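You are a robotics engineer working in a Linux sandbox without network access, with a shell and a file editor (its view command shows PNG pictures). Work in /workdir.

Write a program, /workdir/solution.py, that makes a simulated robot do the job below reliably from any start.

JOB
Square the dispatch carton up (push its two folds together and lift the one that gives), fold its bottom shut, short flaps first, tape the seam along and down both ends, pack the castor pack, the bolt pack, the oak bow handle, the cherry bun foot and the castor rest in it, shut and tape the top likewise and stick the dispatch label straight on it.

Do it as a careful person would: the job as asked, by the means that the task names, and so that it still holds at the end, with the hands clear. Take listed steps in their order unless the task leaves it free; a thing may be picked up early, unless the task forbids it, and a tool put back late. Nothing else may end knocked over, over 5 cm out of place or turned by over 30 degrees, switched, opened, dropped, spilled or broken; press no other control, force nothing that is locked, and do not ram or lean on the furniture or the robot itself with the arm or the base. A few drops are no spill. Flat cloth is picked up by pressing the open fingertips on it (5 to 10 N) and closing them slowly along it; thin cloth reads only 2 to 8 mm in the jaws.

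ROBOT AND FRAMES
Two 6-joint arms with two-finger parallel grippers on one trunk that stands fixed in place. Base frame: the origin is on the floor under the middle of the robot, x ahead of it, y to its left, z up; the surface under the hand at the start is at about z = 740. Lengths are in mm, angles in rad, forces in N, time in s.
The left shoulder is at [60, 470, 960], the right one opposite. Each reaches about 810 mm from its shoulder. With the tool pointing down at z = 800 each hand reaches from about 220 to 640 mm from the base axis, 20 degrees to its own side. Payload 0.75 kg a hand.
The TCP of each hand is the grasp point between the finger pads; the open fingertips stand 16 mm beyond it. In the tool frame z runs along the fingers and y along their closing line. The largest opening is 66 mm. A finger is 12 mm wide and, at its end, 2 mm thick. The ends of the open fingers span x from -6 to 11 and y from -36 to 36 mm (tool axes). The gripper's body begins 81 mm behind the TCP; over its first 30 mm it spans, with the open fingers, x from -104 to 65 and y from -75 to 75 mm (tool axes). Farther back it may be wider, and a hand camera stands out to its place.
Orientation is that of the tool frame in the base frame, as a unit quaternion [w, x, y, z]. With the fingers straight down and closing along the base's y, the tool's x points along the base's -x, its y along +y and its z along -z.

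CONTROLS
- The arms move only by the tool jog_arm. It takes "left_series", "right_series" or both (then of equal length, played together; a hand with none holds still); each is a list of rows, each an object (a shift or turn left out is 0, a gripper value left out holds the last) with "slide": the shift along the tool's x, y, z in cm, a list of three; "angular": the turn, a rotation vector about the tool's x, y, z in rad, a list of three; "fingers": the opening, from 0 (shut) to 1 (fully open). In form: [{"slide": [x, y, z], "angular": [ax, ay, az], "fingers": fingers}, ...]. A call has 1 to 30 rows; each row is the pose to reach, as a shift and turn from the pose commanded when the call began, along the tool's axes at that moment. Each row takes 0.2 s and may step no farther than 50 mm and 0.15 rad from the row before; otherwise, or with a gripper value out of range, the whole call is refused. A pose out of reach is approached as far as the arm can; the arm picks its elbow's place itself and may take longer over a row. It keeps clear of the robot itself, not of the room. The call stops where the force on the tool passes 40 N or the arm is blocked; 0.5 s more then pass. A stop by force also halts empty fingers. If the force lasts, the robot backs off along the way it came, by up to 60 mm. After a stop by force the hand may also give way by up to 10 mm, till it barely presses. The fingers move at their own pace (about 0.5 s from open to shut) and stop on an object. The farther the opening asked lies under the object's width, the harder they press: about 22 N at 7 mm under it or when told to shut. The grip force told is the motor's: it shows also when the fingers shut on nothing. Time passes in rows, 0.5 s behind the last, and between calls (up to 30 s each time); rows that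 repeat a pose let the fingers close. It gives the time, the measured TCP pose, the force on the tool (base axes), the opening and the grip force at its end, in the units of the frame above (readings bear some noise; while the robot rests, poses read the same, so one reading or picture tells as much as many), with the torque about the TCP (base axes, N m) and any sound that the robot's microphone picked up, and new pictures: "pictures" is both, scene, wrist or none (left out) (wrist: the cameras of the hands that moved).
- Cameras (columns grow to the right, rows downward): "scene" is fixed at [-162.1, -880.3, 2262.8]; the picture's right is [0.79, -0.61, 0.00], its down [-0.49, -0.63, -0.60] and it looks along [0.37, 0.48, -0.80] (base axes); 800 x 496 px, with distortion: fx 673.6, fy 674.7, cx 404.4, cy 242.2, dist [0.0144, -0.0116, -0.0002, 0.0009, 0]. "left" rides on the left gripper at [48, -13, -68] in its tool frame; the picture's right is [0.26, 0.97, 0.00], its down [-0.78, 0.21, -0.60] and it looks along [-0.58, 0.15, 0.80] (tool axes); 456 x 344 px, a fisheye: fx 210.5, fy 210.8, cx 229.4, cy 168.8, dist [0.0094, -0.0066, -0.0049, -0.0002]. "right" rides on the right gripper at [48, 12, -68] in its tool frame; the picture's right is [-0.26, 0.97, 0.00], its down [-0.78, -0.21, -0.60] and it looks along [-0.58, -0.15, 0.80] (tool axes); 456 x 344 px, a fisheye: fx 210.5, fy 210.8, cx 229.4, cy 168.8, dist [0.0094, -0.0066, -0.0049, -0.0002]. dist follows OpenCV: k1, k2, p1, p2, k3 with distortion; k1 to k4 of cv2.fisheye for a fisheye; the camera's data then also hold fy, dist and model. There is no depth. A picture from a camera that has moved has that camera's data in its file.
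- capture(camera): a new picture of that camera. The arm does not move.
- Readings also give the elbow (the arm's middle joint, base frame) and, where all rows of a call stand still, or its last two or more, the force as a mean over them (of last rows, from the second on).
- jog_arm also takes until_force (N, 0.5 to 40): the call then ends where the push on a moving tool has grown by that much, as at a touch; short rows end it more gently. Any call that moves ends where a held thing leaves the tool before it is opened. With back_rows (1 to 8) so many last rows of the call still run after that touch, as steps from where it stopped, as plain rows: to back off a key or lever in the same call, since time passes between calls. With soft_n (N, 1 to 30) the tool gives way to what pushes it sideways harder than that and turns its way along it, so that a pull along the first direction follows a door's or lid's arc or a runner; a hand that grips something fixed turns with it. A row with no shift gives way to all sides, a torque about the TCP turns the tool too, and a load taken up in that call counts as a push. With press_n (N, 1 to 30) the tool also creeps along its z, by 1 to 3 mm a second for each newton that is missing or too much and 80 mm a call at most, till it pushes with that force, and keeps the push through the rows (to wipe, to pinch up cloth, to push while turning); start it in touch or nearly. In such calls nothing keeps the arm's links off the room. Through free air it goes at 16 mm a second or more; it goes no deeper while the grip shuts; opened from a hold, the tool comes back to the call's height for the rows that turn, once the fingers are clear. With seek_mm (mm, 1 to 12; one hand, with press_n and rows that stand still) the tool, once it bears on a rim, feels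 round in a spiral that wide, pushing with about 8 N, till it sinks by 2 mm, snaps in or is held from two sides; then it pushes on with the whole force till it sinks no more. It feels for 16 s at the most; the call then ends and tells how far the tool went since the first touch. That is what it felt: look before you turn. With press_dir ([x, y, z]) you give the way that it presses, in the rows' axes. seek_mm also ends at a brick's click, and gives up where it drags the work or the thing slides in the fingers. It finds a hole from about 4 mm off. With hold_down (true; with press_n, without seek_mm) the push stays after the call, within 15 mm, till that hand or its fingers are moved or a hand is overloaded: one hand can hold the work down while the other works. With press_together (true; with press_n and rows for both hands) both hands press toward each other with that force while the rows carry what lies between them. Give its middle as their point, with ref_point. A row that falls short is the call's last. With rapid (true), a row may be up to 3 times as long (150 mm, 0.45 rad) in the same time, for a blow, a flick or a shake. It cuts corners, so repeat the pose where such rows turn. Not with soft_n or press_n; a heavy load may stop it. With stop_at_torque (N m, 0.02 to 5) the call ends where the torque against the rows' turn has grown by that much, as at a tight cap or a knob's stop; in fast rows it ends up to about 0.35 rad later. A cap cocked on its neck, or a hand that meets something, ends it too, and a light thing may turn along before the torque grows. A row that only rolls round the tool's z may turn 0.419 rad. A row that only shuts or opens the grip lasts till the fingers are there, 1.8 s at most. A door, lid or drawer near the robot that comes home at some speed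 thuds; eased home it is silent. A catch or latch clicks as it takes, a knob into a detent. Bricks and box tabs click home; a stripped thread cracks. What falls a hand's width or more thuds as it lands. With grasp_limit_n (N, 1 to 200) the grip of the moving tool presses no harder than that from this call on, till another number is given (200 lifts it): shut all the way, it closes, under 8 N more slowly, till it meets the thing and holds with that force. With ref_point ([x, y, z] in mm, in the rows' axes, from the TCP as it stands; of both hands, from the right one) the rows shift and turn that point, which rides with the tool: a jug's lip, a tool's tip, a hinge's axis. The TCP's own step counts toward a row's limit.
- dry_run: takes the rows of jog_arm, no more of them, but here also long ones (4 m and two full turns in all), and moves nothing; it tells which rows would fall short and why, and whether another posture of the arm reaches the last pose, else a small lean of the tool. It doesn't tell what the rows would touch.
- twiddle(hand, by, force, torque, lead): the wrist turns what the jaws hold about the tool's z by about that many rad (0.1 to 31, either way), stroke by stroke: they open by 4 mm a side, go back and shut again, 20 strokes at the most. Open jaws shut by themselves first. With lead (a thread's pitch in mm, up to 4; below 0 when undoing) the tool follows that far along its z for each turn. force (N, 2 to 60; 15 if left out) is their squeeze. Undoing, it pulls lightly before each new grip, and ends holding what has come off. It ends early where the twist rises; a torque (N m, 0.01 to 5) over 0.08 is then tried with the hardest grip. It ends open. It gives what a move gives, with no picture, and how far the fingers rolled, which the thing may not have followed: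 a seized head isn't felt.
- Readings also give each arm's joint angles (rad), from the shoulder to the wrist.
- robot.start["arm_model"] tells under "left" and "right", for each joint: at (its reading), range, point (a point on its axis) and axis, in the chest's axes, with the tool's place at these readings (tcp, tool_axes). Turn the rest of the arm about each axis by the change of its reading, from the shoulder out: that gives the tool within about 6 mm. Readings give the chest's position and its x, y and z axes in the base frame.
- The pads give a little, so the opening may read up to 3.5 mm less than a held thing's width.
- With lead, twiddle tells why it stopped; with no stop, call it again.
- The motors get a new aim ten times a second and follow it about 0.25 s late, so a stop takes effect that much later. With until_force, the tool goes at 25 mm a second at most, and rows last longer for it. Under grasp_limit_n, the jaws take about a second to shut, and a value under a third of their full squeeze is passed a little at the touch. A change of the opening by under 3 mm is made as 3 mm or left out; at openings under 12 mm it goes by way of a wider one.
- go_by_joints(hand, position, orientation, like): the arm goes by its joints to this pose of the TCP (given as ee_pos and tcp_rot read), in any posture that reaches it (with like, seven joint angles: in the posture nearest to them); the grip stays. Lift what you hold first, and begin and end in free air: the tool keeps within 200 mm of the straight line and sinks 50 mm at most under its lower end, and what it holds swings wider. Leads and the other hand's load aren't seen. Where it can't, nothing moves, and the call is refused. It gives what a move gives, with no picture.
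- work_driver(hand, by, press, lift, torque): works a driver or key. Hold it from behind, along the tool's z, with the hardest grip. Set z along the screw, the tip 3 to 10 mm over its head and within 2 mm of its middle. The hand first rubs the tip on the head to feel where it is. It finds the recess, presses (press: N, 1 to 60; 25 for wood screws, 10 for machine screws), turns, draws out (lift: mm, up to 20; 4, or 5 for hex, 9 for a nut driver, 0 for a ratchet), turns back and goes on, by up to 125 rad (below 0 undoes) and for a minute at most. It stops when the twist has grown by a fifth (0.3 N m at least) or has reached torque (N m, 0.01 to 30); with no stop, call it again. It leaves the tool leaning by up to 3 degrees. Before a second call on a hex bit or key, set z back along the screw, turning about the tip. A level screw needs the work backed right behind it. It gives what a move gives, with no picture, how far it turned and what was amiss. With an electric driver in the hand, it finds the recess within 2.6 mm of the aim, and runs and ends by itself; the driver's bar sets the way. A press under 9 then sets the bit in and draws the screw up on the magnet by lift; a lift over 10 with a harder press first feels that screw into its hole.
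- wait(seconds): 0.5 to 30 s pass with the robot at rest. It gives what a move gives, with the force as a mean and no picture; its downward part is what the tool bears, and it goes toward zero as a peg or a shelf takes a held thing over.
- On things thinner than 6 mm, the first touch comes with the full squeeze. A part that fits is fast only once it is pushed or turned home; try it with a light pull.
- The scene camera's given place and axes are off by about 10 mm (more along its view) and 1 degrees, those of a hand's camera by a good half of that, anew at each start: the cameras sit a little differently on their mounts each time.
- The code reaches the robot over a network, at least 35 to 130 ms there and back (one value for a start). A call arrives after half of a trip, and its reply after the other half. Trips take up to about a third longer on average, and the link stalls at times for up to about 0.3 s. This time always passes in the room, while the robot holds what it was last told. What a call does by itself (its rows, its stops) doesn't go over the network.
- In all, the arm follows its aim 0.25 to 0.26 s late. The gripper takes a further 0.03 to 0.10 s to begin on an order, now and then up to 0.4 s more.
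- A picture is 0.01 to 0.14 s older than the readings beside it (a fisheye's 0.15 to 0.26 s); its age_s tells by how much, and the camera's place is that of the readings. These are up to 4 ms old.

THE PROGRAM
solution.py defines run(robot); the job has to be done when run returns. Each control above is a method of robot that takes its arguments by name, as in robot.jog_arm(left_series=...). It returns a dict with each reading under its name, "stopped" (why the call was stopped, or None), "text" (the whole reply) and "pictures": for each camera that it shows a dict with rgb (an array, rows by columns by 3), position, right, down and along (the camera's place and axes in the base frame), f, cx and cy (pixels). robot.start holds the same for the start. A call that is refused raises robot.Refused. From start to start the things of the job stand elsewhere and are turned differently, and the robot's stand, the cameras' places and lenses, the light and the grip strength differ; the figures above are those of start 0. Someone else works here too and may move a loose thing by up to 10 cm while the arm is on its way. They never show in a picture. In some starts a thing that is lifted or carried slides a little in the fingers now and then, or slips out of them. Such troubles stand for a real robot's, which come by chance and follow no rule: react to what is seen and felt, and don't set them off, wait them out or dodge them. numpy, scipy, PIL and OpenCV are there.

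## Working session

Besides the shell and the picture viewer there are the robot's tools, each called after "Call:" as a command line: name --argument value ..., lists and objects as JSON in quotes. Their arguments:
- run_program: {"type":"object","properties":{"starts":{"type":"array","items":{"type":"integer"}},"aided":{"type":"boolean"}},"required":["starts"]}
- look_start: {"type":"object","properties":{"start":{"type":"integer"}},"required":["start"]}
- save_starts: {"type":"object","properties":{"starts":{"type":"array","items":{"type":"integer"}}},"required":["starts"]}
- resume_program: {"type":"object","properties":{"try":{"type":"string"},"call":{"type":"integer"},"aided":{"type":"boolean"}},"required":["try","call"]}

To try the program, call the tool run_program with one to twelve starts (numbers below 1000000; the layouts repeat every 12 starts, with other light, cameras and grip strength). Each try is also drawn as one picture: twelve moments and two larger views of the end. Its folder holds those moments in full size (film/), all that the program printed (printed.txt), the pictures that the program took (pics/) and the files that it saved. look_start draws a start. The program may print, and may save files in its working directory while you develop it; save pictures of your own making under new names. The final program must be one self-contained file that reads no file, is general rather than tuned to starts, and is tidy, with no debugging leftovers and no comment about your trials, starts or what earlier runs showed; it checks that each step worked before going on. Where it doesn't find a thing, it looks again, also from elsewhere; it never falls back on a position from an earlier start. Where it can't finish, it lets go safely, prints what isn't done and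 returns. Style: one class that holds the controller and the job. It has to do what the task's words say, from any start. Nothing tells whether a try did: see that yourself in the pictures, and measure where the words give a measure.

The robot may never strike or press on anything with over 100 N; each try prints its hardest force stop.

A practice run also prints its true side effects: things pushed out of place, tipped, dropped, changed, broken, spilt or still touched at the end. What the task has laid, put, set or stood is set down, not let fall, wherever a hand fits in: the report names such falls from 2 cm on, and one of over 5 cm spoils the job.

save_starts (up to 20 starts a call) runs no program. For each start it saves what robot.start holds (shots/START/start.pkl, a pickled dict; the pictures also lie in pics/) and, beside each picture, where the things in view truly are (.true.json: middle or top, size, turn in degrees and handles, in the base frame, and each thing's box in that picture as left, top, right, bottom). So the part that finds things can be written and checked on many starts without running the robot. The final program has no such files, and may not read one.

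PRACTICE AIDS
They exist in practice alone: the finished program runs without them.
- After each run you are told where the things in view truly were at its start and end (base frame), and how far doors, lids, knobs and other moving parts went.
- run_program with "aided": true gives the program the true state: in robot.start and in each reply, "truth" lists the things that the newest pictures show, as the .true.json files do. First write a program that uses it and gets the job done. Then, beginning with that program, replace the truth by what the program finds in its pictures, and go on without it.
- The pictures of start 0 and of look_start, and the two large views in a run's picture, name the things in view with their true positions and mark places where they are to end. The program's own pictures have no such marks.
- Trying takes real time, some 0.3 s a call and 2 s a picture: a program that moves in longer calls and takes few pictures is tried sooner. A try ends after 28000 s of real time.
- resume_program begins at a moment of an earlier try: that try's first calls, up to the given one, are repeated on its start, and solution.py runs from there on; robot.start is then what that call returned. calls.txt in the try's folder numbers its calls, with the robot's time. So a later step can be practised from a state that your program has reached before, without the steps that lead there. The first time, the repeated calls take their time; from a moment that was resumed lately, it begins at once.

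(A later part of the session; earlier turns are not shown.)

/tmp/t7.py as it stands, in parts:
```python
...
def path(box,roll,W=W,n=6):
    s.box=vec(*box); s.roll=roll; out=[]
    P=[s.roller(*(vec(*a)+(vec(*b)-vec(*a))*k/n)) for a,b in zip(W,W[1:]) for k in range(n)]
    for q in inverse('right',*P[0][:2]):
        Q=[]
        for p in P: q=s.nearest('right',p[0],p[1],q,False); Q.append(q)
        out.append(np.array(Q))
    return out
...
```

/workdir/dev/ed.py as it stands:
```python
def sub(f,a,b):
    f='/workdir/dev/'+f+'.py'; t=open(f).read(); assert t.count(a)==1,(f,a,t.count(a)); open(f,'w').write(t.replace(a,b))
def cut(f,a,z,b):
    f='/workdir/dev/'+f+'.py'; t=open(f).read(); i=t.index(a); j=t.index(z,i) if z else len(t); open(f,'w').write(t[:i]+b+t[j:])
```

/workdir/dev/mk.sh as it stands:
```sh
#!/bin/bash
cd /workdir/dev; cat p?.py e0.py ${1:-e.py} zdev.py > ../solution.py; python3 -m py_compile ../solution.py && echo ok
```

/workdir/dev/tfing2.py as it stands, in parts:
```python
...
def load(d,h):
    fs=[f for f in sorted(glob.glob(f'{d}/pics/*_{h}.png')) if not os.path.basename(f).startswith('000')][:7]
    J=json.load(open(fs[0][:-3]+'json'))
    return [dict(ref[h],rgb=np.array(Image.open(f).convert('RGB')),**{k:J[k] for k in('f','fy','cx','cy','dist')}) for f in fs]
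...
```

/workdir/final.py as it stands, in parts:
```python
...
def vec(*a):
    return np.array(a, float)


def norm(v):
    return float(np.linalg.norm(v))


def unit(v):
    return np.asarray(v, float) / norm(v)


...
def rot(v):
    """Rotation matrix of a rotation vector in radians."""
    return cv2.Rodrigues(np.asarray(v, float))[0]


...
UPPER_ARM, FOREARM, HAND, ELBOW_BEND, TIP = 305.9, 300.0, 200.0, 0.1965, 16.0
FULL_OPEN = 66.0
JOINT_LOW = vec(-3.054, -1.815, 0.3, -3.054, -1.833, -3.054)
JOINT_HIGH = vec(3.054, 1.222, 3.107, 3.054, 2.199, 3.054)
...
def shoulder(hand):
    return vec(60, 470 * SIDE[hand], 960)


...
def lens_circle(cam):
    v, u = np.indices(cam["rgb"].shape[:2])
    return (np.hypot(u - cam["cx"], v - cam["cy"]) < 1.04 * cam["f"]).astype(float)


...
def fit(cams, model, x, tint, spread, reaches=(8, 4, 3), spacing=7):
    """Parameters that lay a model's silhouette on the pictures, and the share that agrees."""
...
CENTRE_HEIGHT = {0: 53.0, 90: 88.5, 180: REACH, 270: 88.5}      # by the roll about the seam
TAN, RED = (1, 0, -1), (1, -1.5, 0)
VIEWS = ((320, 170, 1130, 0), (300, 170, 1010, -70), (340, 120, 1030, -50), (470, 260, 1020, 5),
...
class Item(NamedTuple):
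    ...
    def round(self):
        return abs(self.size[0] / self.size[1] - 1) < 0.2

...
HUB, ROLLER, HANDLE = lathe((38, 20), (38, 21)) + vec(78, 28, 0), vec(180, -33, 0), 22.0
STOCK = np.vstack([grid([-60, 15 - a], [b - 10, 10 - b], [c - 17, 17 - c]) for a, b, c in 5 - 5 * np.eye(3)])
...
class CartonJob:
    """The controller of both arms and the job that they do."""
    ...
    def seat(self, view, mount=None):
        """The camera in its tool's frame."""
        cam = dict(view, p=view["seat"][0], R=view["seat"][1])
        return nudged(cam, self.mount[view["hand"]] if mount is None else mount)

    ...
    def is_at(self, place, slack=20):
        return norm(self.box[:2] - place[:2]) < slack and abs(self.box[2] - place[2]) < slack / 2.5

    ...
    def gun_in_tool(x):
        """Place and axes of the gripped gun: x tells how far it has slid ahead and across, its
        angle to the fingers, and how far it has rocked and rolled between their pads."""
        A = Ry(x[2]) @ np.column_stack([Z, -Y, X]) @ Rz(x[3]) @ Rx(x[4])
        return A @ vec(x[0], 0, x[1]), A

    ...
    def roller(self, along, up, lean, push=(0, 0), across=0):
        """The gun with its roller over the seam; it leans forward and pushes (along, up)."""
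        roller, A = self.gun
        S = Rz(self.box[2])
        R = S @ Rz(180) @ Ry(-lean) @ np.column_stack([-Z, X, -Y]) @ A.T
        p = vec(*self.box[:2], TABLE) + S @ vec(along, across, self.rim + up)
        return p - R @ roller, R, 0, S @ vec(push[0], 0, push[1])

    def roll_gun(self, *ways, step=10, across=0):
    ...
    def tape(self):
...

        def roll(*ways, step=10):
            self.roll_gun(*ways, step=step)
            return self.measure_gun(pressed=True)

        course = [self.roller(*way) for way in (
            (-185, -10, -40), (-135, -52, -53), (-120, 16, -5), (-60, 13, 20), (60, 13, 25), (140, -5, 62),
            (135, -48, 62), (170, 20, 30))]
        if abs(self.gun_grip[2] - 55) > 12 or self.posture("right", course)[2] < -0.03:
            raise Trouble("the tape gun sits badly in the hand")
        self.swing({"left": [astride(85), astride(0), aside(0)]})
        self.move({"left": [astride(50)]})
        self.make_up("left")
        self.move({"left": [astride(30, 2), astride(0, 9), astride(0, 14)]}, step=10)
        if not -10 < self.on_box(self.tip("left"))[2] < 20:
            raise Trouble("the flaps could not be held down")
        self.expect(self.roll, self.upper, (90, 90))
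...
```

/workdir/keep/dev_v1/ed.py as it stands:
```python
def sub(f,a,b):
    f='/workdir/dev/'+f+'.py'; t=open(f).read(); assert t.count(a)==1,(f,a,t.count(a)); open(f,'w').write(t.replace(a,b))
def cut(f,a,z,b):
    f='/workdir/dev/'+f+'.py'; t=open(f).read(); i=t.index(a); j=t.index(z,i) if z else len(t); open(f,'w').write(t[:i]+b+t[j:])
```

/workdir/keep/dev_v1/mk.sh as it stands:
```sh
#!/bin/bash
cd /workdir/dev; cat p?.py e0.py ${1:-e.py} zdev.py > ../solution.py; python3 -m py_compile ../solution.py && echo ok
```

View /tmp/q.png

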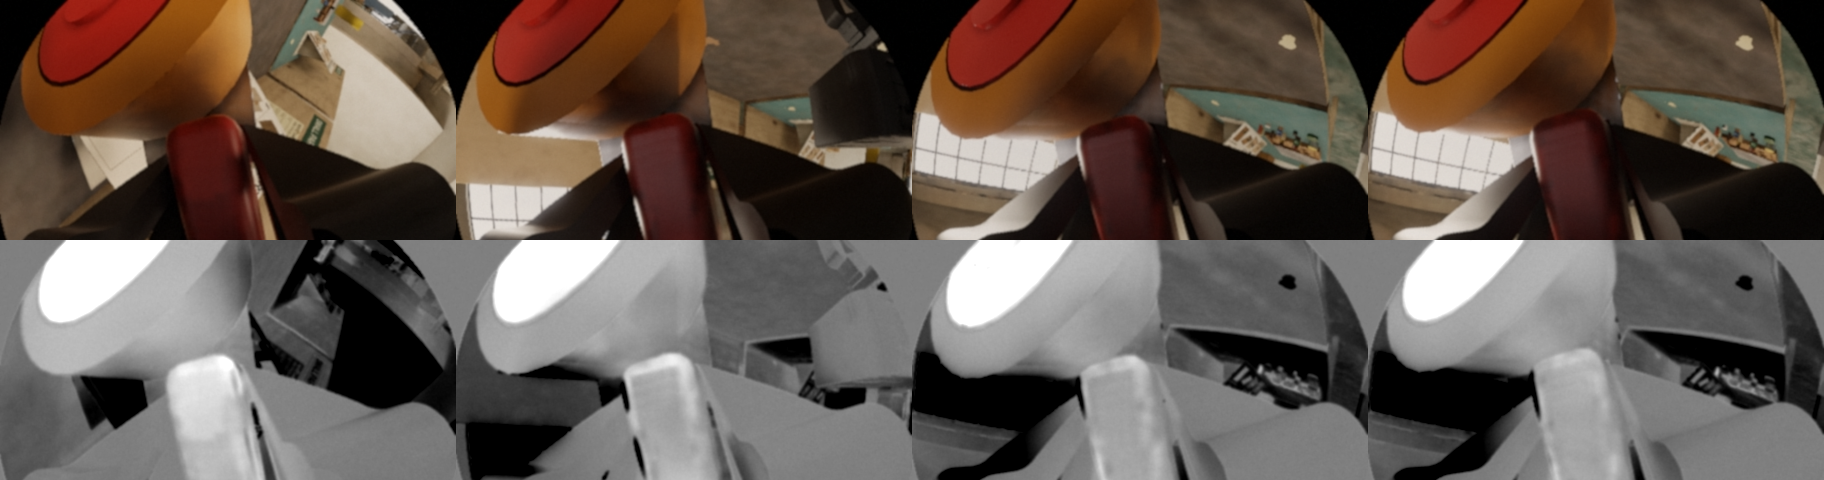

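```bash
cd /workdir && sed -n '/^def find_edges/,/^def tinted/p' dev/p0.py; sed -n '/^def contrast/,/^def find_edges/p' dev/p0.py | head -30; grep -n "def seat" -A16 dev/p2.py; grep -n "def sight" -A10 dev/p2.py; grep -c "in hand" runs/*/log.txt | grep -v ':0' | tr '\n' ' '; ls runs/119_start131/views | wc -l; ls -d runs/*/views | wc -l; cat dev/vlib.py | head -40
```

```text
def find_edges(cam, image, mask, P, T, N, reach, least=12):
    """Where the image falls off most steeply, within reach pixels across each edge point."""
    u, n = edge_normals(cam, P, T, N)
    s = np.arange(-reach - 1.5, reach + 1.6, 0.5)
    uv = u[:, None] + s[None, :, None] * n[:, None]
    v, m = sample(image, uv), sample(mask, uv, 0) > 0
    fall = (v[:, :-4] - v[:, 4:]) * (m[:, :-4] & m[:, 4:])
    s = s[2:-2]
    k = np.clip((fall * (1 - 0.3 * (s / reach) ** 2)).argmax(1), 1, len(s) - 2)
    a, b, c = (fall[np.arange(len(k)), k + d] for d in (-1, 0, 1))
    shift = s[k] + np.clip(0.25 * (a - c) / np.minimum(a - 2 * b + c, -1e-6), -0.5, 0.5)
    seen = m[:, m.shape[1] // 2]
    return u + shift[:, None] * n, n, seen & (b > least) & (a > 0) & (c > 0), seen


def fill(cam, solids, grow=0):
    """Mask of convex solids, each given by its corners."""
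    mask = np.zeros(cam["rgb"].shape[:2], np.uint8)
    k = np.linspace(0, 1, 5)[:, None, None, None]
    for corners in solids:
        corners = np.asarray(corners, float)
        uv = project(cam, corners[None, None] * k + corners[None, :, None] * (1 - k)).reshape(-1, 2)
        cv2.fillConvexPoly(mask, cv2.convexHull(np.round(uv * 8).astype(np.int32)), 1, shift=3)
    return cv2.dilate(mask, np.ones((2 * grow + 1,) * 2, np.uint8)) > 0


def lens_circle(cam):
    v, u = np.indices(cam["rgb"].shape[:2])
    return (np.hypot(u - cam["cx"], v - cam["cy"]) < 1.04 * cam["f"]).astype(float)


def nudged(cam, x):
    """The camera shifted by x[:3] mm and turned by x[3:] mrad."""
    return dict(cam, p=cam["p"] + x[:3], R=rot(x[3:] / 1000) @ cam["R"])


def grid(*ranges):
    return np.stack(np.meshgrid(*ranges, indexing="ij"), -1).reshape(-1, len(ranges))


def contrast(cam, image, mask, P, T, N, step):
    """Mean fall of the image across edge points; P may hold many guesses at once."""
    u, n = edge_normals(cam, P, T, N)
    a, b = u - step * n, u + step * n
    return ((sample(image, a) - sample(image, b)) * sample(mask, a, 0) * sample(mask, b, 0)).mean(-1)


def resect(cam, image, mask, model, reaches, spread):
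    """Camera pose that lays a model's edges on the picture, its information matrix, and the
    share of the edge points in view that agree."""
    P, T, N = model
    x = np.zeros(6)
    for reach in reaches:
        U, n, ok, seen = find_edges(nudged(cam, x), image, mask, P, T, N, reach)
        fit = least_squares(
            lambda x: np.r_[((project(nudged(cam, x), P[ok]) - U[ok]) * n[ok]).sum(1), x / spread * reach / 6],
            x, loss="cauchy", f_scale=reach / 5, max_nfev=15)
        x = fit.x
    J = fit.jac[:-6]
    return nudged(cam, x), J.T @ J, np.sum(np.abs(fit.fun[:-6]) < 1) / max(seen.sum(), 40)


def tinted(rgb, tint, blur=0.6):
def contrast(cam, image, mask, P, T, N, step):
    """Mean fall of the image across edge points; P may hold many guesses at once."""
    u, n = edge_normals(cam, P, T, N)
    a, b = u - step * n, u + step * n
    return ((sample(image, a) - sample(image, b)) * sample(mask, a, 0) * sample(mask, b, 0)).mean(-1)


def resect(cam, image, mask, model, reaches, spread):
    """Camera pose that lays a model's edges on the picture, its information matrix, and the
    share of the edge points in view that agree."""
    P, T, N = model
    x = np.zeros(6)
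    for reach in reaches:
        U, n, ok, seen = find_edges(nudged(cam, x), image, mask, P, T, N, reach)
        fit = least_squares(
            lambda x: np.r_[((project(nudged(cam, x), P[ok]) - U[ok]) * n[ok]).sum(1), x / spread * reach / 6],
            x, loss="cauchy", f_scale=reach / 5, max_nfev=15)
        x = fit.x
    J = fit.jac[:-6]
    return nudged(cam, x), J.T @ J, np.sum(np.abs(fit.fun[:-6]) < 1) / max(seen.sum(), 40)


def tinted(rgb, tint, blur=0.6):
    """A picture's channels mixed so that one colour stands out."""
    return gaussian_filter(rgb @ vec(*tint), blur)


def outline(cam, solids, spacing):
    """Points on the silhouette of convex solids: the weights that mix the solids' corners into
    them, their directions and their outward normals."""
1:    def seat(self, view, mount=None):
2-        """The camera in its tool's frame."""
3-        cam = dict(view, p=view["seat"][0], R=view["seat"][1])
4-        return nudged(cam, self.mount[view["hand"]] if mount is None else mount)
5-
6-    def camera(self, view, offset=None, mount=None):
7-        """The camera in the base frame."""
8-        h = view["hand"]
9-        p, R = forward(h, view["q"] + (self.offset[h] if offset is None else offset))[:2]
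10-        cam = self.seat(view, mount)
11-        return dict(cam, p=p + R @ cam["p"], R=R @ cam["R"])
12-
13-    def clear_part(self, view):
14-        """The part of a picture that is inside the lens circle and not behind the fingers."""
15-        return lens_circle(view) * ~fill(self.seat(view), finger_solids(view["opening"]), 3)
16-
17-    # ------------------------------------------------------------ calibration
41:    def sight_flat(self, view, flat):
42-        """The camera's pose as the flat carton shows it, in the carton's frame."""
43-        cam, image, mask = self.camera(view), tinted(view["rgb"], TAN), self.clear_part(view)
44-        C = Rz(flat[2])
45-        cam.update(p=C.T @ (cam["p"] - vec(*flat[:2], TABLE)), R=C.T @ cam["R"])
46-        P, T, N = (a[::2] for a in flat_edges())
47-        turns = grid(*[np.arange(-175, 176, 35)] * 3)
48-        turned = np.einsum("kji,nj->kni", Rotation.from_rotvec(turns / 1000).as_matrix(), P - cam["p"])
49-        score = contrast(cam, gaussian_filter(np.clip(image, 0, 110), 2), mask, turned + cam["p"], T, N, 5)
50-        return max((resect(nudged(cam, np.r_[0, 0, 0, turns[k]]), image, mask, flat_edges(),
51-                           (12, 8, 4, 3), vec(15, 15, 15, 50, 50, 50)) for k in np.argsort(-score)[:3]),
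--
119:    def sight(self, h):
120-        view = self.look(h)
121-        return dict(self.camera(view), mask=self.clear_part(view))
122-
123-    def peek(self, target, eyes, up=15):
124-        """Pictures of a target from each hand's eye point, or from as near to it as the arm gets."""
125-        def merit(h, way):
126-            room = gap(way[0] + HAND_OUTLINE @ way[1].T, self.box, self.bulk)
127-            return self.posture(h, [way])[0] - 0.1 * way[1][2, 2] + min(0, room - 40) / 50
128-
129-        def pose(h):
runs/062_start6/log.txt:3 runs/071_start3/log.txt:2 runs/072_start13/log.txt:2 runs/072_start15/log.txt:2 runs/072_start17/log.txt:2 runs/072_start19/log.txt:2 runs/073_start12/log.txt:2 runs/073_start14/log.txt:2 runs/073_start16/log.txt:4 runs/074_start12/log.txt:16 runs/074_start14/log.txt:34 runs/074_start16/log.txt:16 runs/074_start20/log.txt:16 runs/076_start18/log.txt:16 runs/076_start21/log.txt:16 runs/076_start22/log.txt:16 runs/076_start23/log.txt:9 runs/076_start25/log.txt:26 runs/076_start27/log.txt:16 runs/076_start28/log.txt:6 runs/076_start29/log.txt:16 runs/078_start14/log.txt:1 runs/078_start23/log.txt:1 runs/078_start25/log.txt:1 runs/078_start28/log.txt:1 runs/078_start31/log.txt:1 runs/078_start32/log.txt:1 runs/079_start28/log.txt:12 runs/080_start23/log.txt:2 runs/080_start25/log.txt:36 runs/081_start14/log.txt:32 runs/081_start23/log.txt:16 runs/081_start28/log.txt:16 runs/081_start30/log.txt:17 runs/081_start31/log.txt:32 runs/081_start32/log.txt:24 runs/085_start23/log.txt:18 runs/085_start24/log.txt:27 runs/085_start26/log.txt:18 runs/085_start31/log.txt:18 runs/085_start33/log.txt:18 runs/085_start34/log.txt:9 runs/085_start35/log.txt:18 runs/085_start39/log.txt:9 runs/088_start40/log.txt:18 runs/088_start41/log.txt:18 runs/088_start42/log.txt:12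 runs/088_start43/log.txt:18 runs/088_start44/log.txt:9 runs/088_start45/log.txt:18 runs/088_start46/log.txt:18 runs/088_start47/log.txt:18 runs/091_start42/log.txt:4 runs/092_start48/log.txt:18 runs/092_start49/log.txt:18 runs/092_start50/log.txt:36 runs/092_start51/log.txt:11 runs/092_start52/log.txt:18 runs/092_start53/log.txt:18 runs/092_start54/log.txt:36 runs/092_start55/log.txt:18 runs/092_start56/log.txt:18 runs/092_start57/log.txt:18 runs/092_start58/log.txt:18 runs/092_start59/log.txt:18 runs/094_start54/log.txt:24 runs/095_start50/log.txt:15 runs/096_start54/log.txt:8 runs/097_start60/log.txt:16 runs/097_start61/log.txt:16 runs/097_start62/log.txt:16 runs/097_start63/log.txt:24 runs/097_start64/log.txt:16 runs/097_start65/log.txt:16 runs/097_start66/log.txt:16 runs/097_start67/log.txt:16 runs/097_start68/log.txt:16 runs/097_start69/log.txt:18 runs/097_start70/log.txt:16 runs/097_start71/log.txt:32 runs/098_start71/log.txt:14 runs/099_start71/log.txt:14 runs/100_start71/log.txt:1 runs/101_start71/log.txt:4 runs/102_start71/log.txt:8 runs/104_start75/log.txt:16 runs/104_start76/log.txt:16 runs/104_start78/log.txt:16 runs/117_start112/log.txt:17 runs/117_start115/log.txt:8 runs/119_start123/log.txt:20 runs/119_start131/log.txt:28 121
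153
import sys,glob,pickle,time; sys.path.insert(0,'/workdir')
from solution import *
from PIL import Image
def load(f):
    v,off,mount=pickle.load(open(f,'rb')); s=Dev.__new__(Dev); s.offset,s.mount=off,mount
    cam=s.camera(v); cam['mask']=s.clear_part(v); return cam
def truebox(T,head=90):
    if 'carton' not in T: return None
    c=vec(*T['carton']['centre'][:2]); hd=head+wrap(T['carton']['yaw']-head,180); n=(Rz(hd)@Y)[:2]
    if T['carton']['tilt']<20 or T['carton']['tilt']>160: m=c
    elif 'back wall' in T: m=(c+T['back wall']['centre'][:2])/2
    else:
        w=[vec(*T[k]['centre'][:2]) for k in('left wall','right wall') if k in T]
        if not w: return None
        m=c+86.75*n*np.sign((w[0]-c)@n)
    return vec(*m,hd)
def draw(cam,solids,col=(0,255,255),im=None,k=1,spacing=5):
    im=cv2.resize(cam['rgb'],None,fx=k,fy=k,interpolation=cv2.INTER_CUBIC) if im is None else im
    W,T,N=outline(cam,solids,spacing)
    for u in project(cam,W@np.vstack(solids)): 
        a,b=np.round((u+.5)*k-.5).astype(int)
        if 0<=b<im.shape[0] and 0<=a<im.shape[1]: im[b:b+k,a:a+k]=col
    return im
def sheet(ims,cols=3,out='/tmp/a.png'):
    ims=list(ims)+[ims[0]*0]*(-len(ims)%cols); Image.fromarray(np.vstack([np.hstack(ims[i:i+cols]) for i in range(0,len(ims),cols)])).save(out)
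def locate_item(cams,item):
    spots=grid(np.arange(220,800,8),np.arange(40,560,8),[TABLE+item.size[2]])
    model=lambda x:lying(item.shape,x)
    score=np.max([sample(tinted(c['rgb'],item.tint,2)*c['mask'],project(c,spots)) for c in cams],0)
    found=[]
    for _ in range(8):
        k=score.argmax()
        if score[k]<40: break
        x=np.r_[spots[k,:2],0]; score[np.linalg.norm(spots-spots[k],axis=1)<45]=0
        x=search(cams,model,x,item.tint,item.size[0]/2,[0] if item.round else range(0,180,12))
        found.append(fit(cams,model,x,item.tint,vec(20,20,.1 if item.round else 20),(5,3),4)[::-1])
    return sorted(found,key=lambda f:-f[0])
```

```bash
cd /workdir && cat > dev/t_hand.py <<'E'
import sys,glob,re,pickle,numpy as np,os
sys.path.insert(0,'/workdir/keep'); from final_v5 import *
np.set_printoptions(precision=1,suppress=True,linewidth=200)
PRE={'raw':lambda r:r,'sqrt':lambda r:16*np.sqrt(r.astype(float)),'gain':lambda r:2.*r,'norm':lambda r:200.*r/(r.max(2,keepdims=True)+30.),'norm60':lambda r:250.*r/(r.max(2,keepdims=True)+70.)}
def measure(cam,g0):
    def model(x):
        p,A=CartonJob.gun_in_tool(x); return [p+HUB@A.T,p+STOCK@A.T]
    x,best,k=g0,0,0
    for k,(ahead,swivel,rock) in enumerate(((0,0,0),(0,0,7),(0,0,-7),(0,0,12),(0,-10,0),(0,10,0),(12,0,0),(0,-20,0),(0,20,0))):
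        seen,share=fit([cam],model,g0+(ahead,0,swivel,rock,0),RED,vec(1,.5,5,2,2 if abs(rock)>5 else .1),(16,8,4),3)
        if share>best: x,best=seen,share
        if best>.85: break
    return x,best
def cases(ds):
    for d in ds:
        L=open(d+'/log.txt').read()
        ns=[(int(n),float(g),float(t)) for n,g,t in re.findall(r'^(\d+) measured g(\d+) tw(\S+)',L,re.M)]
        ns+=[(int(n)+1,float(g),float(t)) for n,g,t in re.findall(r'^(\d+) \(.*\) g(\d+) tw(\S+).*\n  !! the tape gun is wrenched',L,re.M)]
        for n,g,t in sorted(ns):
            m=max(k for k in (n,n-1) if os.path.exists(f'{d}/views/{k:03d}_r.pkl') or k==n-1)
            if not os.path.exists(f'{d}/views/{m:03d}_r.pkl'): continue
            v,off,mount=pickle.load(open(f'{d}/views/{m:03d}_r.pkl','rb'))
            k=max(k for k in range(m-6,m) if os.path.exists(f'{d}/snaps/{k}.pkl'))
            g0=pickle.load(open(f'{d}/snaps/{k}.pkl','rb'))[1]['gun_grip']
            s=CartonJob.__new__(CartonJob); s.mount=mount; cam=s.seat(v)
            cam['mask']=lens_circle(cam)*(np.indices(cam['rgb'].shape[:2])[0]<cam['cy']+40)
            yield d,m,cam,np.r_[g0,0][:5],g,t
if __name__=='__main__':
    out=[]
    for d,m,cam,g0,g,t in cases(sys.argv[2:]):
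        out.append((d,m,g,t,{k:measure(dict(cam,rgb=f(cam['rgb'])),g0) for k,f in PRE.items()}))
    pickle.dump(out,open(sys.argv[1],'wb'))
E
(OMP_NUM_THREADS=1 timeout 550 python3 dev/t_hand.py /tmp/h1.pkl runs/119_start131 runs/119_start123 runs/104_start7[568] runs/097_start6[0-2] & OMP_NUM_THREADS=1 timeout 550 python3 dev/t_hand.py /tmp/h2.pkl runs/117_start112 runs/097_start6[3-9] runs/097_start7[01] & wait)
cat > /tmp/ev.py <<'E'
import pickle,numpy as np
np.set_printoptions(precision=2,suppress=True,linewidth=200)
o=pickle.load(open('/tmp/h1.pkl','rb'))+pickle.load(open('/tmp/h2.pkl','rb')); print(len(o))
for k in o[0][4]:
    sh=np.array([r[4][k][1] for r in o]); e=np.array([(r[4][k][0][2]-r[2],r[4][k][0][3]-r[3],r[4][k][0][1]) for r in o]); ds=np.array([r[0] for r in o])
    for d in set(ds): e[ds==d]-=np.median(e[ds==d],0)
    print(k,'share pct',np.percentile(sh,[0,1,5,25,50]),'gam err',np.percentile(abs(e[:,0]),[50,90,99,100]),'rock err',np.percentile(abs(e[:,1]),[50,90,99,100]))
E
python3 /tmp/ev.py
```

```text
333
raw share pct [0.57 0.73 0.81 0.89 0.93] gam err [0.68 2.21 3.73 4.39] rock err [0.38 1.07 2.06 2.33]
sqrt share pct [0.84 0.85 0.87 0.93 0.96] gam err [0.65 2.06 4.17 4.72] rock err [0.35 1.17 2.14 2.8 ]
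gain share pct [0.76 0.86 0.9  0.96 0.98] gam err [0.64 1.99 3.66 3.96] rock err [0.38 1.   2.07 2.34]
norm share pct [0.83 0.86 0.9  0.95 0.97] gam err [0.79 2.65 4.56 5.02] rock err [0.4  1.38 2.4  2.97]
norm60 share pct [0.84 0.86 0.88 0.95 0.97] gam err [0.75 2.63 4.75 5.77] rock err [0.42 1.37 2.23 2.53]
```

```bash
cd /workdir && cat > /tmp/t2.py <<'E'
import sys; sys.path.insert(0,'/workdir/dev')
from t_hand import *
PRE={k:PRE[k] for k in('raw','sqrt','gain')}; PRE['sq22']=lambda r:22*np.sqrt(r.astype(float))
rng=np.random.default_rng(int(sys.argv[1])); res={k:[] for k in PRE}
for i,(d,m,cam,g0,g,t) in enumerate(cases(sys.argv[2:])):
    big=abs(t)>6
    if not big and i%3: continue
    ref=measure(dict(cam,rgb=PRE['gain'](cam['rgb'])),g0)
    if big: print(d,m,g,t,*[(k,)+(lambda r:(r[0],round(float(r[1]),2)))(measure(dict(cam,rgb=f(cam['rgb'])),g0)) for k,f in PRE.items()]); continue
    g1=g0+rng.normal(size=5)*(5,2,10,5,0)
    for k,f in PRE.items():
        x,sh=measure(dict(cam,rgb=f(cam['rgb'])),g1)
        P=lambda x:(lambda p,A:p+A@ROLLER)(*CartonJob.gun_in_tool(x))
        res[k].append((sh,norm(P(x)-P(ref[0]))))
for k,r in res.items():
    r=np.array(r); print(k,len(r),'lost',(r[:,0]<.6).sum(),'accepted but off>12',((r[:,0]>=.6)&(r[:,1]>12)).sum(),'off>25',((r[:,0]>=.6)&(r[:,1]>25)).sum(),'median',np.median(r[:,1]).round(1))
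E
(OMP_NUM_THREADS=1 timeout 570 python3 /tmp/t2.py 1 runs/119_start131 runs/119_start123 runs/104_start7[568] runs/097_start6[0-2] runs/098_start71 > /tmp/o1 2>&1 & OMP_NUM_THREADS=1 timeout 570 python3 /tmp/t2.py 2 runs/117_start112 runs/097_start6[3-9] runs/097_start7[01] runs/099_start71 >/tmp/o2 2>&1 & wait); cut -c1-260 /tmp/o1 /tmp/o2 | sed 's/array//g'
```

```text
runs/104_start76 385 41.0 -6.8 ('raw', ([ 6. , 13.6, 41.3, -6. , -1.1]), 0.96) ('sqrt', ([ 5.9, 13. , 42.6, -6.7, -1.7]), 0.96) ('gain', ([ 6. , 13.6, 41.3, -6. , -1.1]), 1.0) ('sq22', ([ 6.2, 13.1, 42.1, -6.3, -1.5]), 0.97)
runs/098_start71 494 42.0 -6.4 ('raw', ([ 2.2, 14.3, 42. , -5.9, -1.1]), 0.99) ('sqrt', ([ 2.6, 13.9, 42.3, -5.9, -1.2]), 0.96) ('gain', ([ 2.2, 14.3, 42. , -5.9, -1.1]), 0.99) ('sq22', ([ 2.7, 13.9, 42.2, -5.8, -1.1]), 0.98)
raw 52 lost 0 accepted but off>12 2 off>25 0 median 0.7
sqrt 52 lost 0 accepted but off>12 10 off>25 1 median 4.6
gain 52 lost 0 accepted but off>12 3 off>25 0 median 0.7
sq22 52 lost 0 accepted but off>12 9 off>25 1 median 4.7
runs/097_start67 140 42.0 -7.6 ('raw', ([ 7.8, 15.9, 41.6, -6. ,  1.9]), 0.94) ('sqrt', ([ 5.9, 15.9, 43.5, -8. ,  0.7]), 0.96) ('gain', ([ 7.8, 15.9, 41.6, -6. ,  1.9]), 0.94) ('sq22', ([ 5.9, 15.9, 43.5, -8. ,  0.7]), 0.96)
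runs/097_start67 334 42.0 -8.0 ('raw', ([ 7.4, 15.7, 40.5, -6.2,  3.9]), 0.93) ('sqrt', ([ 7. , 14.1, 44.3, -8.4,  2. ]), 0.94) ('gain', ([ 7.4, 15.7, 40.5, -6.2,  3.9]), 0.93) ('sq22', ([ 6.9, 14. , 44.5, -8.5,  1.9]), 0.95)
runs/099_start71 427 52.0 6.5 ('raw', ([ 6.3, 10.6, 53.4,  7.8, -2.9]), 0.98) ('sqrt', ([ 6.1,  9.8, 53.7,  8.8, -3. ]), 0.97) ('gain', ([ 6.1, 10.8, 53.4,  7.7, -3. ]), 1.0) ('sq22', ([ 6.1,  9.8, 53.7,  8.8, -3. ]), 0.97)
runs/099_start71 432 64.0 8.0 ('raw', ([11.8, 13.3, 60.3, 11.4, -2.6]), 0.94) ('sqrt', ([11.8, 12.3, 60.5, 12.8, -2.6]), 0.97) ('gain', ([11.7, 13.5, 60. , 11.5, -2.6]), 0.97) ('sq22', ([11.8, 12.3, 60.5, 12.8, -2.6]), 0.96)
runs/099_start71 494 41.0 -6.5 ('raw', ([ 2.1, 14. , 42.2, -5.4, -2.3]), 0.97) ('sqrt', ([ 1.7, 14.2, 42.4, -5.8, -2.6]), 0.96) ('gain', ([ 2.1, 14. , 42.2, -5.4, -2.3]), 0.97) ('sq22', ([ 1.7, 14.2, 42.4, -5.8, -2.6]), 0.98)
raw 65 lost 0 accepted but off>12 3 off>25 2 median 1.3
sqrt 65 lost 0 accepted but off>12 12 off>25 1 median 4.0
gain 65 lost 0 accepted but off>12 2 off>25 0 median 1.2
sq22 65 lost 0 accepted but off>12 13 off>25 3 median 4.2
```

```bash
cd /workdir && grep -n "RED\b" dev/p?.py | cut -c1-140; python3 - <<'E'
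import sys; sys.path.insert(0,'/workdir/dev')
from ed import *
sub('p0','TAN, RED = (1, 0, -1), (1, -1.5, 0)','TAN, RED = (1, 0, -1), (2, -3, 0)')
sub('p0','FULL_OPEN = 66.0\n','FULL_OPEN, WRIST_REACH = 66.0, 596.0\n')
sub('p5','''        """The gun with its roller over the seam; it leans forward and pushes (along, up)."""
''','''        """The gun with its roller over the seam; it leans forward and pushes (along, up). Where the
        arm would not reach, the gun swivels about the roller by a few degrees toward the shoulder."""
''')
sub('p5','''        return p - R @ roller, R, 0, S @ vec(push[0], 0, push[1])
''','''        for _ in range(8):
            arm = R @ (roller + HAND * Z)
            if norm(p - arm - shoulder("right")) > WRIST_REACH:
                R = rot(np.radians(1) * unit(np.cross(shoulder("right") - p, arm))) @ R
        return p - R @ roller, R, 0, S @ vec(push[0], 0, push[1])
''')
sub('p5','abs(self.gun_grip[2] - 55) > 12','abs(self.gun_grip[2] - 55) > 15')
sub('p4','abs(self.box[2] - place[2]) < slack / 2.5','abs(self.box[2] - place[2]) < slack / 4')
E
grep -n "is_at" dev/p?.py; sh dev/mk.sh && dev/mall 3 7 11
```

```text
dev/p0.py:325:TAN, RED = (1, 0, -1), (1, -1.5, 0)
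dev/p5.py:89:            seen, share = fit([cam], model, self.gun_grip + (ahead, 0, swivel, rock, 0), RED,
dev/p4.py:83:    def is_at(self, place, slack=20):
dev/p4.py:88:            if not self.is_at(place):
dev/p4.py:90:        if not self.is_at(place):
dev/p8.py:14:        if not self.is_at(BENCH, 40):
ok
3 real 13 s, sim 680 s
7 real 13 s, sim 681 s
11 real 13 s, sim 690 s
```

Call:
run_program --starts '[123,131,67]' --aided true

```text
start 123: the program ran to its end; ended at 769 s after 406 calls; force stops 0; side effects: none; picture: runs/120_start123/film.png
truly, at the start (base frame, mm): dispatch carton middle [491.0, 16.0, 742.0], turned -111.0 degrees; castor pack middle [647.0, 286.0, 757.0], turned -155.0 degrees; dispatch carton inside top [449.0, 32.0, 828.0], turned -111.0 degrees; bolt pack middle [469.0, 291.0, 755.0], turned 47.0 degrees; oak bow handle middle [533.0, 409.0, 755.0], turned 169.0 degrees; cherry bun foot middle [372.0, 220.0, 759.0], turned -95.0 degrees; castor rest middle [377.0, 318.0, 749.0], turned 26.0 degrees; dispatch label middle [580.0, -527.0, 815.0], turned -94.0 degrees; dispatch carton back bottom flap middle [342.0, -108.0, 752.0], turned to 0.0 degrees (shut 90.0, open 0.0); dispatch carton left bottom flap middle [420.0, 81.0, 749.0], turned to 0.0 degrees (shut 90.0, open 0.0); dispatch carton back wall middle [429.0, -142.0, 752.0], turned to 178.0 degrees (shut 90.0, open 0.0); dispatch carton front bottom flap middle [403.0, 50.0, 742.0], turned to 0.0 degrees (shut 90.0, open 0.0); dispatch carton left wall middle [503.0, 49.0, 749.0], turned to 2.0 degrees (shut 90.0, open 0.0); dispatch carton back top flap middle [517.0, -176.0, 752.0], turned to 0.0 degrees (shut 90.0, open 0.0); dispatch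 carton front top flap middle [578.0, -18.0, 742.0], turned to 0.0 degrees (shut 90.0, open 0.0); dispatch carton left top flap middle [587.0, 16.0, 749.0], turned to 0.0 degrees (shut 90.0, open 0.0)
truly, at the end (base frame, mm): dispatch carton middle [470.0, 14.0, 792.0], turned -45.0 degrees; dispatch label middle [374.0, -81.0, 845.0], turned 45.0 degrees; dispatch carton back top flap middle [380.0, -81.0, 843.0], turned to 90.2 degrees (shut 90.0, open 0.0); dispatch carton left top flap middle [355.0, 8.0, 839.0], turned to 89.9 degrees (shut 90.0, open 0.0); dispatch carton front top flap middle [439.0, -16.0, 843.0], turned to 90.2 degrees (shut 90.0, open 0.0); dispatch carton right top flap middle [464.0, -105.0, 839.0], turned to 89.9 degrees (shut 90.0, open 0.0); dispatch carton back wall middle [350.0, -111.0, 792.0], turned to 91.9 degrees (shut 90.0, open 0.0); dispatch carton left wall middle [324.0, 38.0, 792.0], turned to 88.1 degrees (shut 90.0, open 0.0); dispatch carton right wall middle [495.0, -135.0, 792.0], turned to 88.1 degrees (shut 90.0, open 0.0); red tape gun middle [563.0, -376.0, 769.0], turned -4.0 degrees
truly, parts that move: dispatch carton back bottom flap turns from 90 (shut) to 0 (open) degrees: 0 at the start, -1.5 to 90.3 on the way, 90 at the end; dispatch carton left bottom flap turns from 90 (shut) to 0 (open) degrees: 0 at the start, 0 to 148 on the way, 89.7 at the end; dispatch carton back wall turns from 90 (shut) to 0 (open) degrees: 178 at the start, 45 to 178 on the way, 91.9 at the end; dispatch carton front bottom flap turns from 90 (shut) to 0 (open) degrees: 0 at the start, -1.4 to 90.3 on the way, 90 at the end; dispatch carton left wall turns from 90 (shut) to 0 (open) degrees: 2 at the start, 2 to 135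 on the way, 88.1 at the end; dispatch carton back top flap turns from 90 (shut) to 0 (open) degrees: 0 at the start, -1.7 to 90.3 on the way, 90.2 at the end; dispatch carton front top flap turns from 90 (shut) to 0 (open) degrees: 0 at the start, 0 to 90.3 on the way, 90.2 at the end; dispatch carton left top flap turns from 90 (shut) to 0 (open) degrees: 0 at the start, 0 to 147.1 on the way, 89.9 at the end
Setback at 483 s: the castor rest is not where it was.
The carton is packed, taped and labelled.

start 131: the program ran to its end; ended at 791 s after 409 calls; force stops 0; side effects: none; picture: runs/120_start131/film.png
truly, at the start (base frame, mm): castor pack middle [684.0, 342.0, 757.0], turned -152.0 degrees; dispatch carton inside top [430.0, 19.0, 828.0], turned -102.0 degrees; bolt pack middle [466.0, 283.0, 755.0], turned -44.0 degrees; oak bow handle middle [673.0, 146.0, 755.0], turned -48.0 degrees; cherry bun foot middle [538.0, 418.0, 759.0], turned 165.0 degrees; castor rest middle [366.0, 281.0, 749.0], turned -48.0 degrees; dispatch label middle [444.0, -547.0, 815.0], turned -63.0 degrees; dispatch carton back bottom flap middle [347.0, -138.0, 752.0], turned to 0.0 degrees (shut 90.0, open 0.0); dispatch carton front bottom flap middle [382.0, 29.0, 742.0], turned to 0.0 degrees (shut 90.0, open 0.0); dispatch carton left bottom flap middle [393.0, 62.0, 749.0], turned to 0.0 degrees (shut 90.0, open 0.0); dispatch carton back wall middle [439.0, -157.0, 752.0], turned to 178.0 degrees (shut 90.0, open 0.0); dispatch carton left wall middle [481.0, 44.0, 749.0], turned to 2.0 degrees (shut 90.0, open 0.0); dispatch carton back top flap middle [531.0, -176.0, 752.0], turned to 0.0 degrees (shut 90.0, open 0.0); dispatch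 carton front top flap middle [566.0, -10.0, 742.0], turned to 0.0 degrees (shut 90.0, open 0.0); dispatch carton left top flap middle [569.0, 25.0, 749.0], turned to 0.0 degrees (shut 90.0, open 0.0)
truly, at the end (base frame, mm): dispatch carton middle [475.0, 10.0, 792.0], turned -46.0 degrees; dispatch label middle [381.0, -81.0, 845.0], turned 44.0 degrees; dispatch carton back top flap middle [384.0, -83.0, 843.0], turned to 90.1 degrees (shut 90.0, open 0.0); dispatch carton front top flap middle [444.0, -20.0, 843.0], turned to 90.2 degrees (shut 90.0, open 0.0); dispatch carton left top flap middle [360.0, 6.0, 839.0], turned to 89.9 degrees (shut 90.0, open 0.0); dispatch carton right top flap middle [467.0, -109.0, 839.0], turned to 89.9 degrees (shut 90.0, open 0.0); dispatch carton back wall middle [352.0, -113.0, 792.0], turned to 91.6 degrees (shut 90.0, open 0.0); dispatch carton left wall middle [329.0, 37.0, 792.0], turned to 88.4 degrees (shut 90.0, open 0.0); dispatch carton right wall middle [498.0, -139.0, 792.0], turned to 88.4 degrees (shut 90.0, open 0.0); red tape gun middle [552.0, -328.0, 769.0], turned -9.0 degrees; label feeder middle [467.0, -536.0, 777.0], turned -63.0 degrees
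truly, parts that move: dispatch carton back bottom flap turns from 90 (shut) to 0 (open) degrees: 0 at the start, 0 to 90.3 on the way, 90 at the end; dispatch carton front bottom flap turns from 90 (shut) to 0 (open) degrees: 0 at the start, 0 to 90.3 on the way, 90 at the end; dispatch carton left bottom flap turns from 90 (shut) to 0 (open) degrees: 0 at the start, 0 to 147.6 on the way, 89.7 at the end; dispatch carton back wall turns from 90 (shut) to 0 (open) degrees: 178 at the start, 45 to 178 on the way, 91.6 at the end; dispatch carton left wall turns from 90 (shut) to 0 (open) degrees: 2 at the start, 2 to 135 on the way, 88.4 at the end; dispatch carton back top flap turns from 90 (shut) to 0 (open) degrees: 0 at the start, -1.5 to 90.3 on the way, 90.1 at the end; dispatch carton front top flap turns from 90 (shut) to 0 (open) degrees: 0 at the start, 0 to 90.3 on the way, 90.2 at the end; dispatch carton left top flap turns from 90 (shut) to 0 (open) degrees: 0 at the start, 0 to 147.1 on the way, 89.9 at the end
The carton is packed, taped and labelled.

start 67: the program ran to its end; ended at 756 s after 394 calls; force stops 0; side effects: none; picture: runs/120_start67/film.png
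truly, at the start (base frame, mm): dispatch carton middle [386.0, 64.0, 742.0], turned -89.0 degrees; castor pack middle [464.0, 357.0, 757.0], turned 163.0 degrees; dispatch carton inside top [342.0, 64.0, 828.0], turned -89.0 degrees; bolt pack middle [363.0, 249.0, 755.0], turned 115.0 degrees; oak bow handle middle [298.0, 413.0, 755.0], turned -171.0 degrees; cherry bun foot middle [489.0, 244.0, 759.0], turned -170.0 degrees; castor rest middle [571.0, 243.0, 749.0], turned 67.0 degrees; dispatch label middle [606.0, -395.0, 815.0], turned -95.0 degrees; dispatch carton back wall middle [389.0, -105.0, 752.0], turned to 178.0 degrees (shut 90.0, open 0.0); dispatch carton back bottom flap middle [295.0, -107.0, 752.0], turned to 0.0 degrees (shut 90.0, open 0.0); dispatch carton front bottom flap middle [292.0, 63.0, 742.0], turned to 0.0 degrees (shut 90.0, open 0.0); dispatch carton left wall middle [386.0, 100.0, 749.0], turned to 2.0 degrees (shut 90.0, open 0.0); dispatch carton left bottom flap middle [296.0, 98.0, 749.0], turned to 0.0 degrees (shut 90.0, open 0.0); dispatch carton back top flap middle [482.0, -104.0, 752.0], turned to 0.0 degrees (shut 90.0, open 0.0); dispatch carton front top flap middle [480.0, 66.0, 742.0], turned to 0.0 degrees (shut 90.0, open 0.0); dispatch carton left top flap middle [476.0, 101.0, 749.0], turned to 0.0 degrees (shut 90.0, open 0.0)
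truly, at the end (base frame, mm): dispatch carton middle [468.0, 9.0, 792.0], turned -47.0 degrees; dispatch label middle [374.0, -82.0, 845.0], turned 44.0 degrees; dispatch carton back top flap middle [375.0, -82.0, 843.0], turned to 90.2 degrees (shut 90.0, open 0.0); dispatch carton front top flap middle [436.0, -20.0, 843.0], turned to 90.2 degrees (shut 90.0, open 0.0); dispatch carton left top flap middle [352.0, 7.0, 839.0], turned to 89.9 degrees (shut 90.0, open 0.0); dispatch carton right top flap middle [459.0, -109.0, 839.0], turned to 89.9 degrees (shut 90.0, open 0.0); dispatch carton back wall middle [343.0, -111.0, 792.0], turned to 91.1 degrees (shut 90.0, open 0.0); dispatch carton left wall middle [322.0, 38.0, 792.0], turned to 88.9 degrees (shut 90.0, open 0.0); dispatch carton right wall middle [489.0, -140.0, 792.0], turned to 88.9 degrees (shut 90.0, open 0.0); red tape gun middle [397.0, -320.0, 769.0], turned -10.0 degrees; label feeder middle [632.0, -397.0, 777.0], turned -95.0 degrees; leaflet middle [766.0, -96.0, 873.0], turned -89.0 degrees
truly, parts that move: dispatch carton back wall turns from 90 (shut) to 0 (open) degrees: 178 at the start, 45 to 178 on the way, 91.1 at the end; dispatch carton back bottom flap turns from 90 (shut) to 0 (open) degrees: 0 at the start, 0 to 90.3 on the way, 90 at the end; dispatch carton front bottom flap turns from 90 (shut) to 0 (open) degrees: 0 at the start, -0.2 to 90.3 on the way, 90 at the end; dispatch carton left wall turns from 90 (shut) to 0 (open) degrees: 2 at the start, 2 to 135 on the way, 88.9 at the end; dispatch carton left bottom flap turns from 90 (shut) to 0 (open) degrees: 0 at the start, 0 to 148.4 on the way, 89.7 at the end; dispatch carton back top flap turns from 90 (shut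) to 0 (open) degrees: 0 at the start, -1.6 to 90.3 on the way, 90.2 at the end; dispatch carton front top flap turns from 90 (shut) to 0 (open) degrees: 0 at the start, 0 to 90.3 on the way, 90.2 at the end; dispatch carton left top flap turns from 90 (shut) to 0 (open) degrees: 0 at the start, 0 to 147.1 on the way, 89.9 at the end
The carton is packed, taped and labelled.
```

```bash
cd /workdir && cp keep/final_v5.py solution.py; python3 - <<'E'
import pickle
g=pickle.load(open('dev/guns.pkl','rb'))
print({k:(t['centre'][:2],t['yaw']) for k,t in g.items()})
E
for s in 123 131 67; do echo $s; grep -E 'glow|!!|MOVED' runs/120_start$s/log.txt | cut -c1-120; grep -E 'in hand' runs/120_start$s/log.txt | awk -F']' '{print $2}' | awk '{printf "%s ",$1}'; echo; done; grep -E 'true|>>' runs/120_start123/log.txt | cut -c1-130 | sed -n '1,75p' | grep -E '\(-1[35]|\(13|heard|\(170'
```

```text
{10: ([449.0, -349.0], 0.0), 6: ([499.0, -350.0], 0.0), 1: ([490.0, -340.0], 2.0), 5: ([510.0, -318.0], 3.0), 3: ([560.0, -361.0], 5.0), 4: ([422.0, -350.0], -2.0), 2: ([566.0, -341.0], -7.0), 7: ([392.0, -321.0], -9.0)}
123
   glow [33. 33. 31. 31. 30. 31. 31. 33. 34. 30. 28. 35. 34. 33. 33. 34. 33.]
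  !! the castor rest is not where it was
   glow [25. 22. 33. 33. 32. 32. 31. 32. 34. 33. 31. 31. 31. 28. 33. 32. 29.]
0.96 0.97 0.99 0.93 0.97 0.98 0.98 0.99 0.98 0.99 0.98 0.97 0.98 0.93 0.94 0.97 
131
   glow [35. 33. 33. 32. 32. 31. 32. 32. 34. 34. 33. 36. 33. 33. 35. 34. 33.]
   glow [33. 37. 35. 33. 33. 33. 31. 32. 33. 34. 33. 26. 23. 25. 34. 32. 32.]
0.97 0.98 0.97 0.95 0.97 0.90 0.93 0.92 0.95 0.95 1.00 0.96 0.96 0.84 0.95 0.89 
67
   glow [35. 34. 32. 30. 28. 29. 29. 29. 28. 27. 28. 22. 23. 26. 33. 33. 35.]
   glow [34. 37. 36. 37. 39. 38. 36. 35. 34. 33. 34. 30. 30. 29. 33. 33. 32.]
0.99 0.99 1.00 1.00 1.00 0.96 0.97 0.97 0.99 0.99 1.00 1.00 0.99 0.96 0.97 0.97 
117 (-153, -52, -53) g43 tw-0.4 true [-148.   -4.  -44.] model [-154.   -3.  -48.] F [ 5.1  3.6 -4.4]
118 (-135, -50, -53) g43 tw1.5 true [-134.   -4.  -52.] model [-138.   -3.  -51.] F [-10.2  -4.2  -5.3]
  >> 119 heard: rip
119 (-135, -2, -53) g43 tw5.7 true [-135.   -6.   -3.] model [-133.   -5.   10.] F [-1.   2.2 -4. ]
120 (-134, 14, -20) g41 tw1.2 true [-119.  -13.   18.] model [-123.   -5.   20.] F [-4.  -4.3 -3.7]
  >> 123 heard: rip, rip, rip
  >> 127 heard: rip
  >> 129 heard: rip, rip
  >> 131 heard: rip
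131 (135, 4, 62) g42 tw0.2 true [147.   0.  -4.] model [142.   2.  -3.] F [-4.4  4.3 -5.1]
132 (136, -9, 62) g42 tw-0.0 true [144.  -2. -14.] model [140.  -0. -13.] F [-0.3  0.8 -2. ]
  >> 134 heard: rip
134 (135, np.float64(-40.485), 62) g49 tw-11.5 true [141.   1. -66.] model [107. -17. -36.] F [ 9.6  0.1 -2.2]
  >> 135 heard: snap
135 (135, np.float64(-42.485), 52) g49 tw-11.2 true [141.   1. -69.] model [104. -16. -44.] F [10.4 -4.6 -5.4]
136 (170, 20, 30) g41 tw-7.7 true [200.  -6.  11.] model [169.   0.  23.] F [ 0.1  0.1 -5.9]
328 (-153, -52, -53) g42 tw-0.2 true [-151.   -5.  -43.] model [-154.   -3.  -46.] F [ 6.4  4.4 -3.6]
  >> 329 heard: rip
329 (-135, -50, -53) g42 tw2.2 true [-136.   -6.  -53.] model [-135.   -3.  -48.] F [-10.5  -4.7  -5.7]
  >> 330 heard: snap, rip
330 (-135, -2, -53) g42 tw4.4 true [-135.  -10.   -5.] model [-132.   -7.    6.] F [-4.4 -0.7 -6.7]
331 (-134, 14, -20) g42 tw0.8 true [-119.  -10.   18.] model [-120.   -6.   20.] F [-2.9 -4.6 -5. ]
  >> 334 heard: rip, rip
  >> 338 heard: rip, rip
  >> 340 heard: rip, rip
  >> 342 heard: rip
342 (135, 4, 62) g41 tw0.1 true [142.  -5.  -3.] model [142.   2.  -3.] F [-4.1  4.  -2.6]
343 (136, -9, 62) g42 tw0.4 true [139.  -6. -13.] model [140.   0. -14.] F [-0.5  1.7 -2.9]
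  >> 345 heard: rip, snap, rip
345 (135, np.float64(-40.417500000000004), 62) g50 tw-14.1 true [143.  11. -72.] model [109. -14. -38.] F [10.   0.5 -2.1]
  >> 346 heard: snap
346 (135, np.float64(-42.417500000000004), 52) g50 tw-14.1 true [146.  12. -74.] model [107. -12. -45.] F [ 9.9 -4.3 -5.6]
347 (170, 20, 30) g42 tw-7.5 true [190.  -1.   8.] model [169.  -2.  20.] F [ 0.3 -0.2 -5.3]
```

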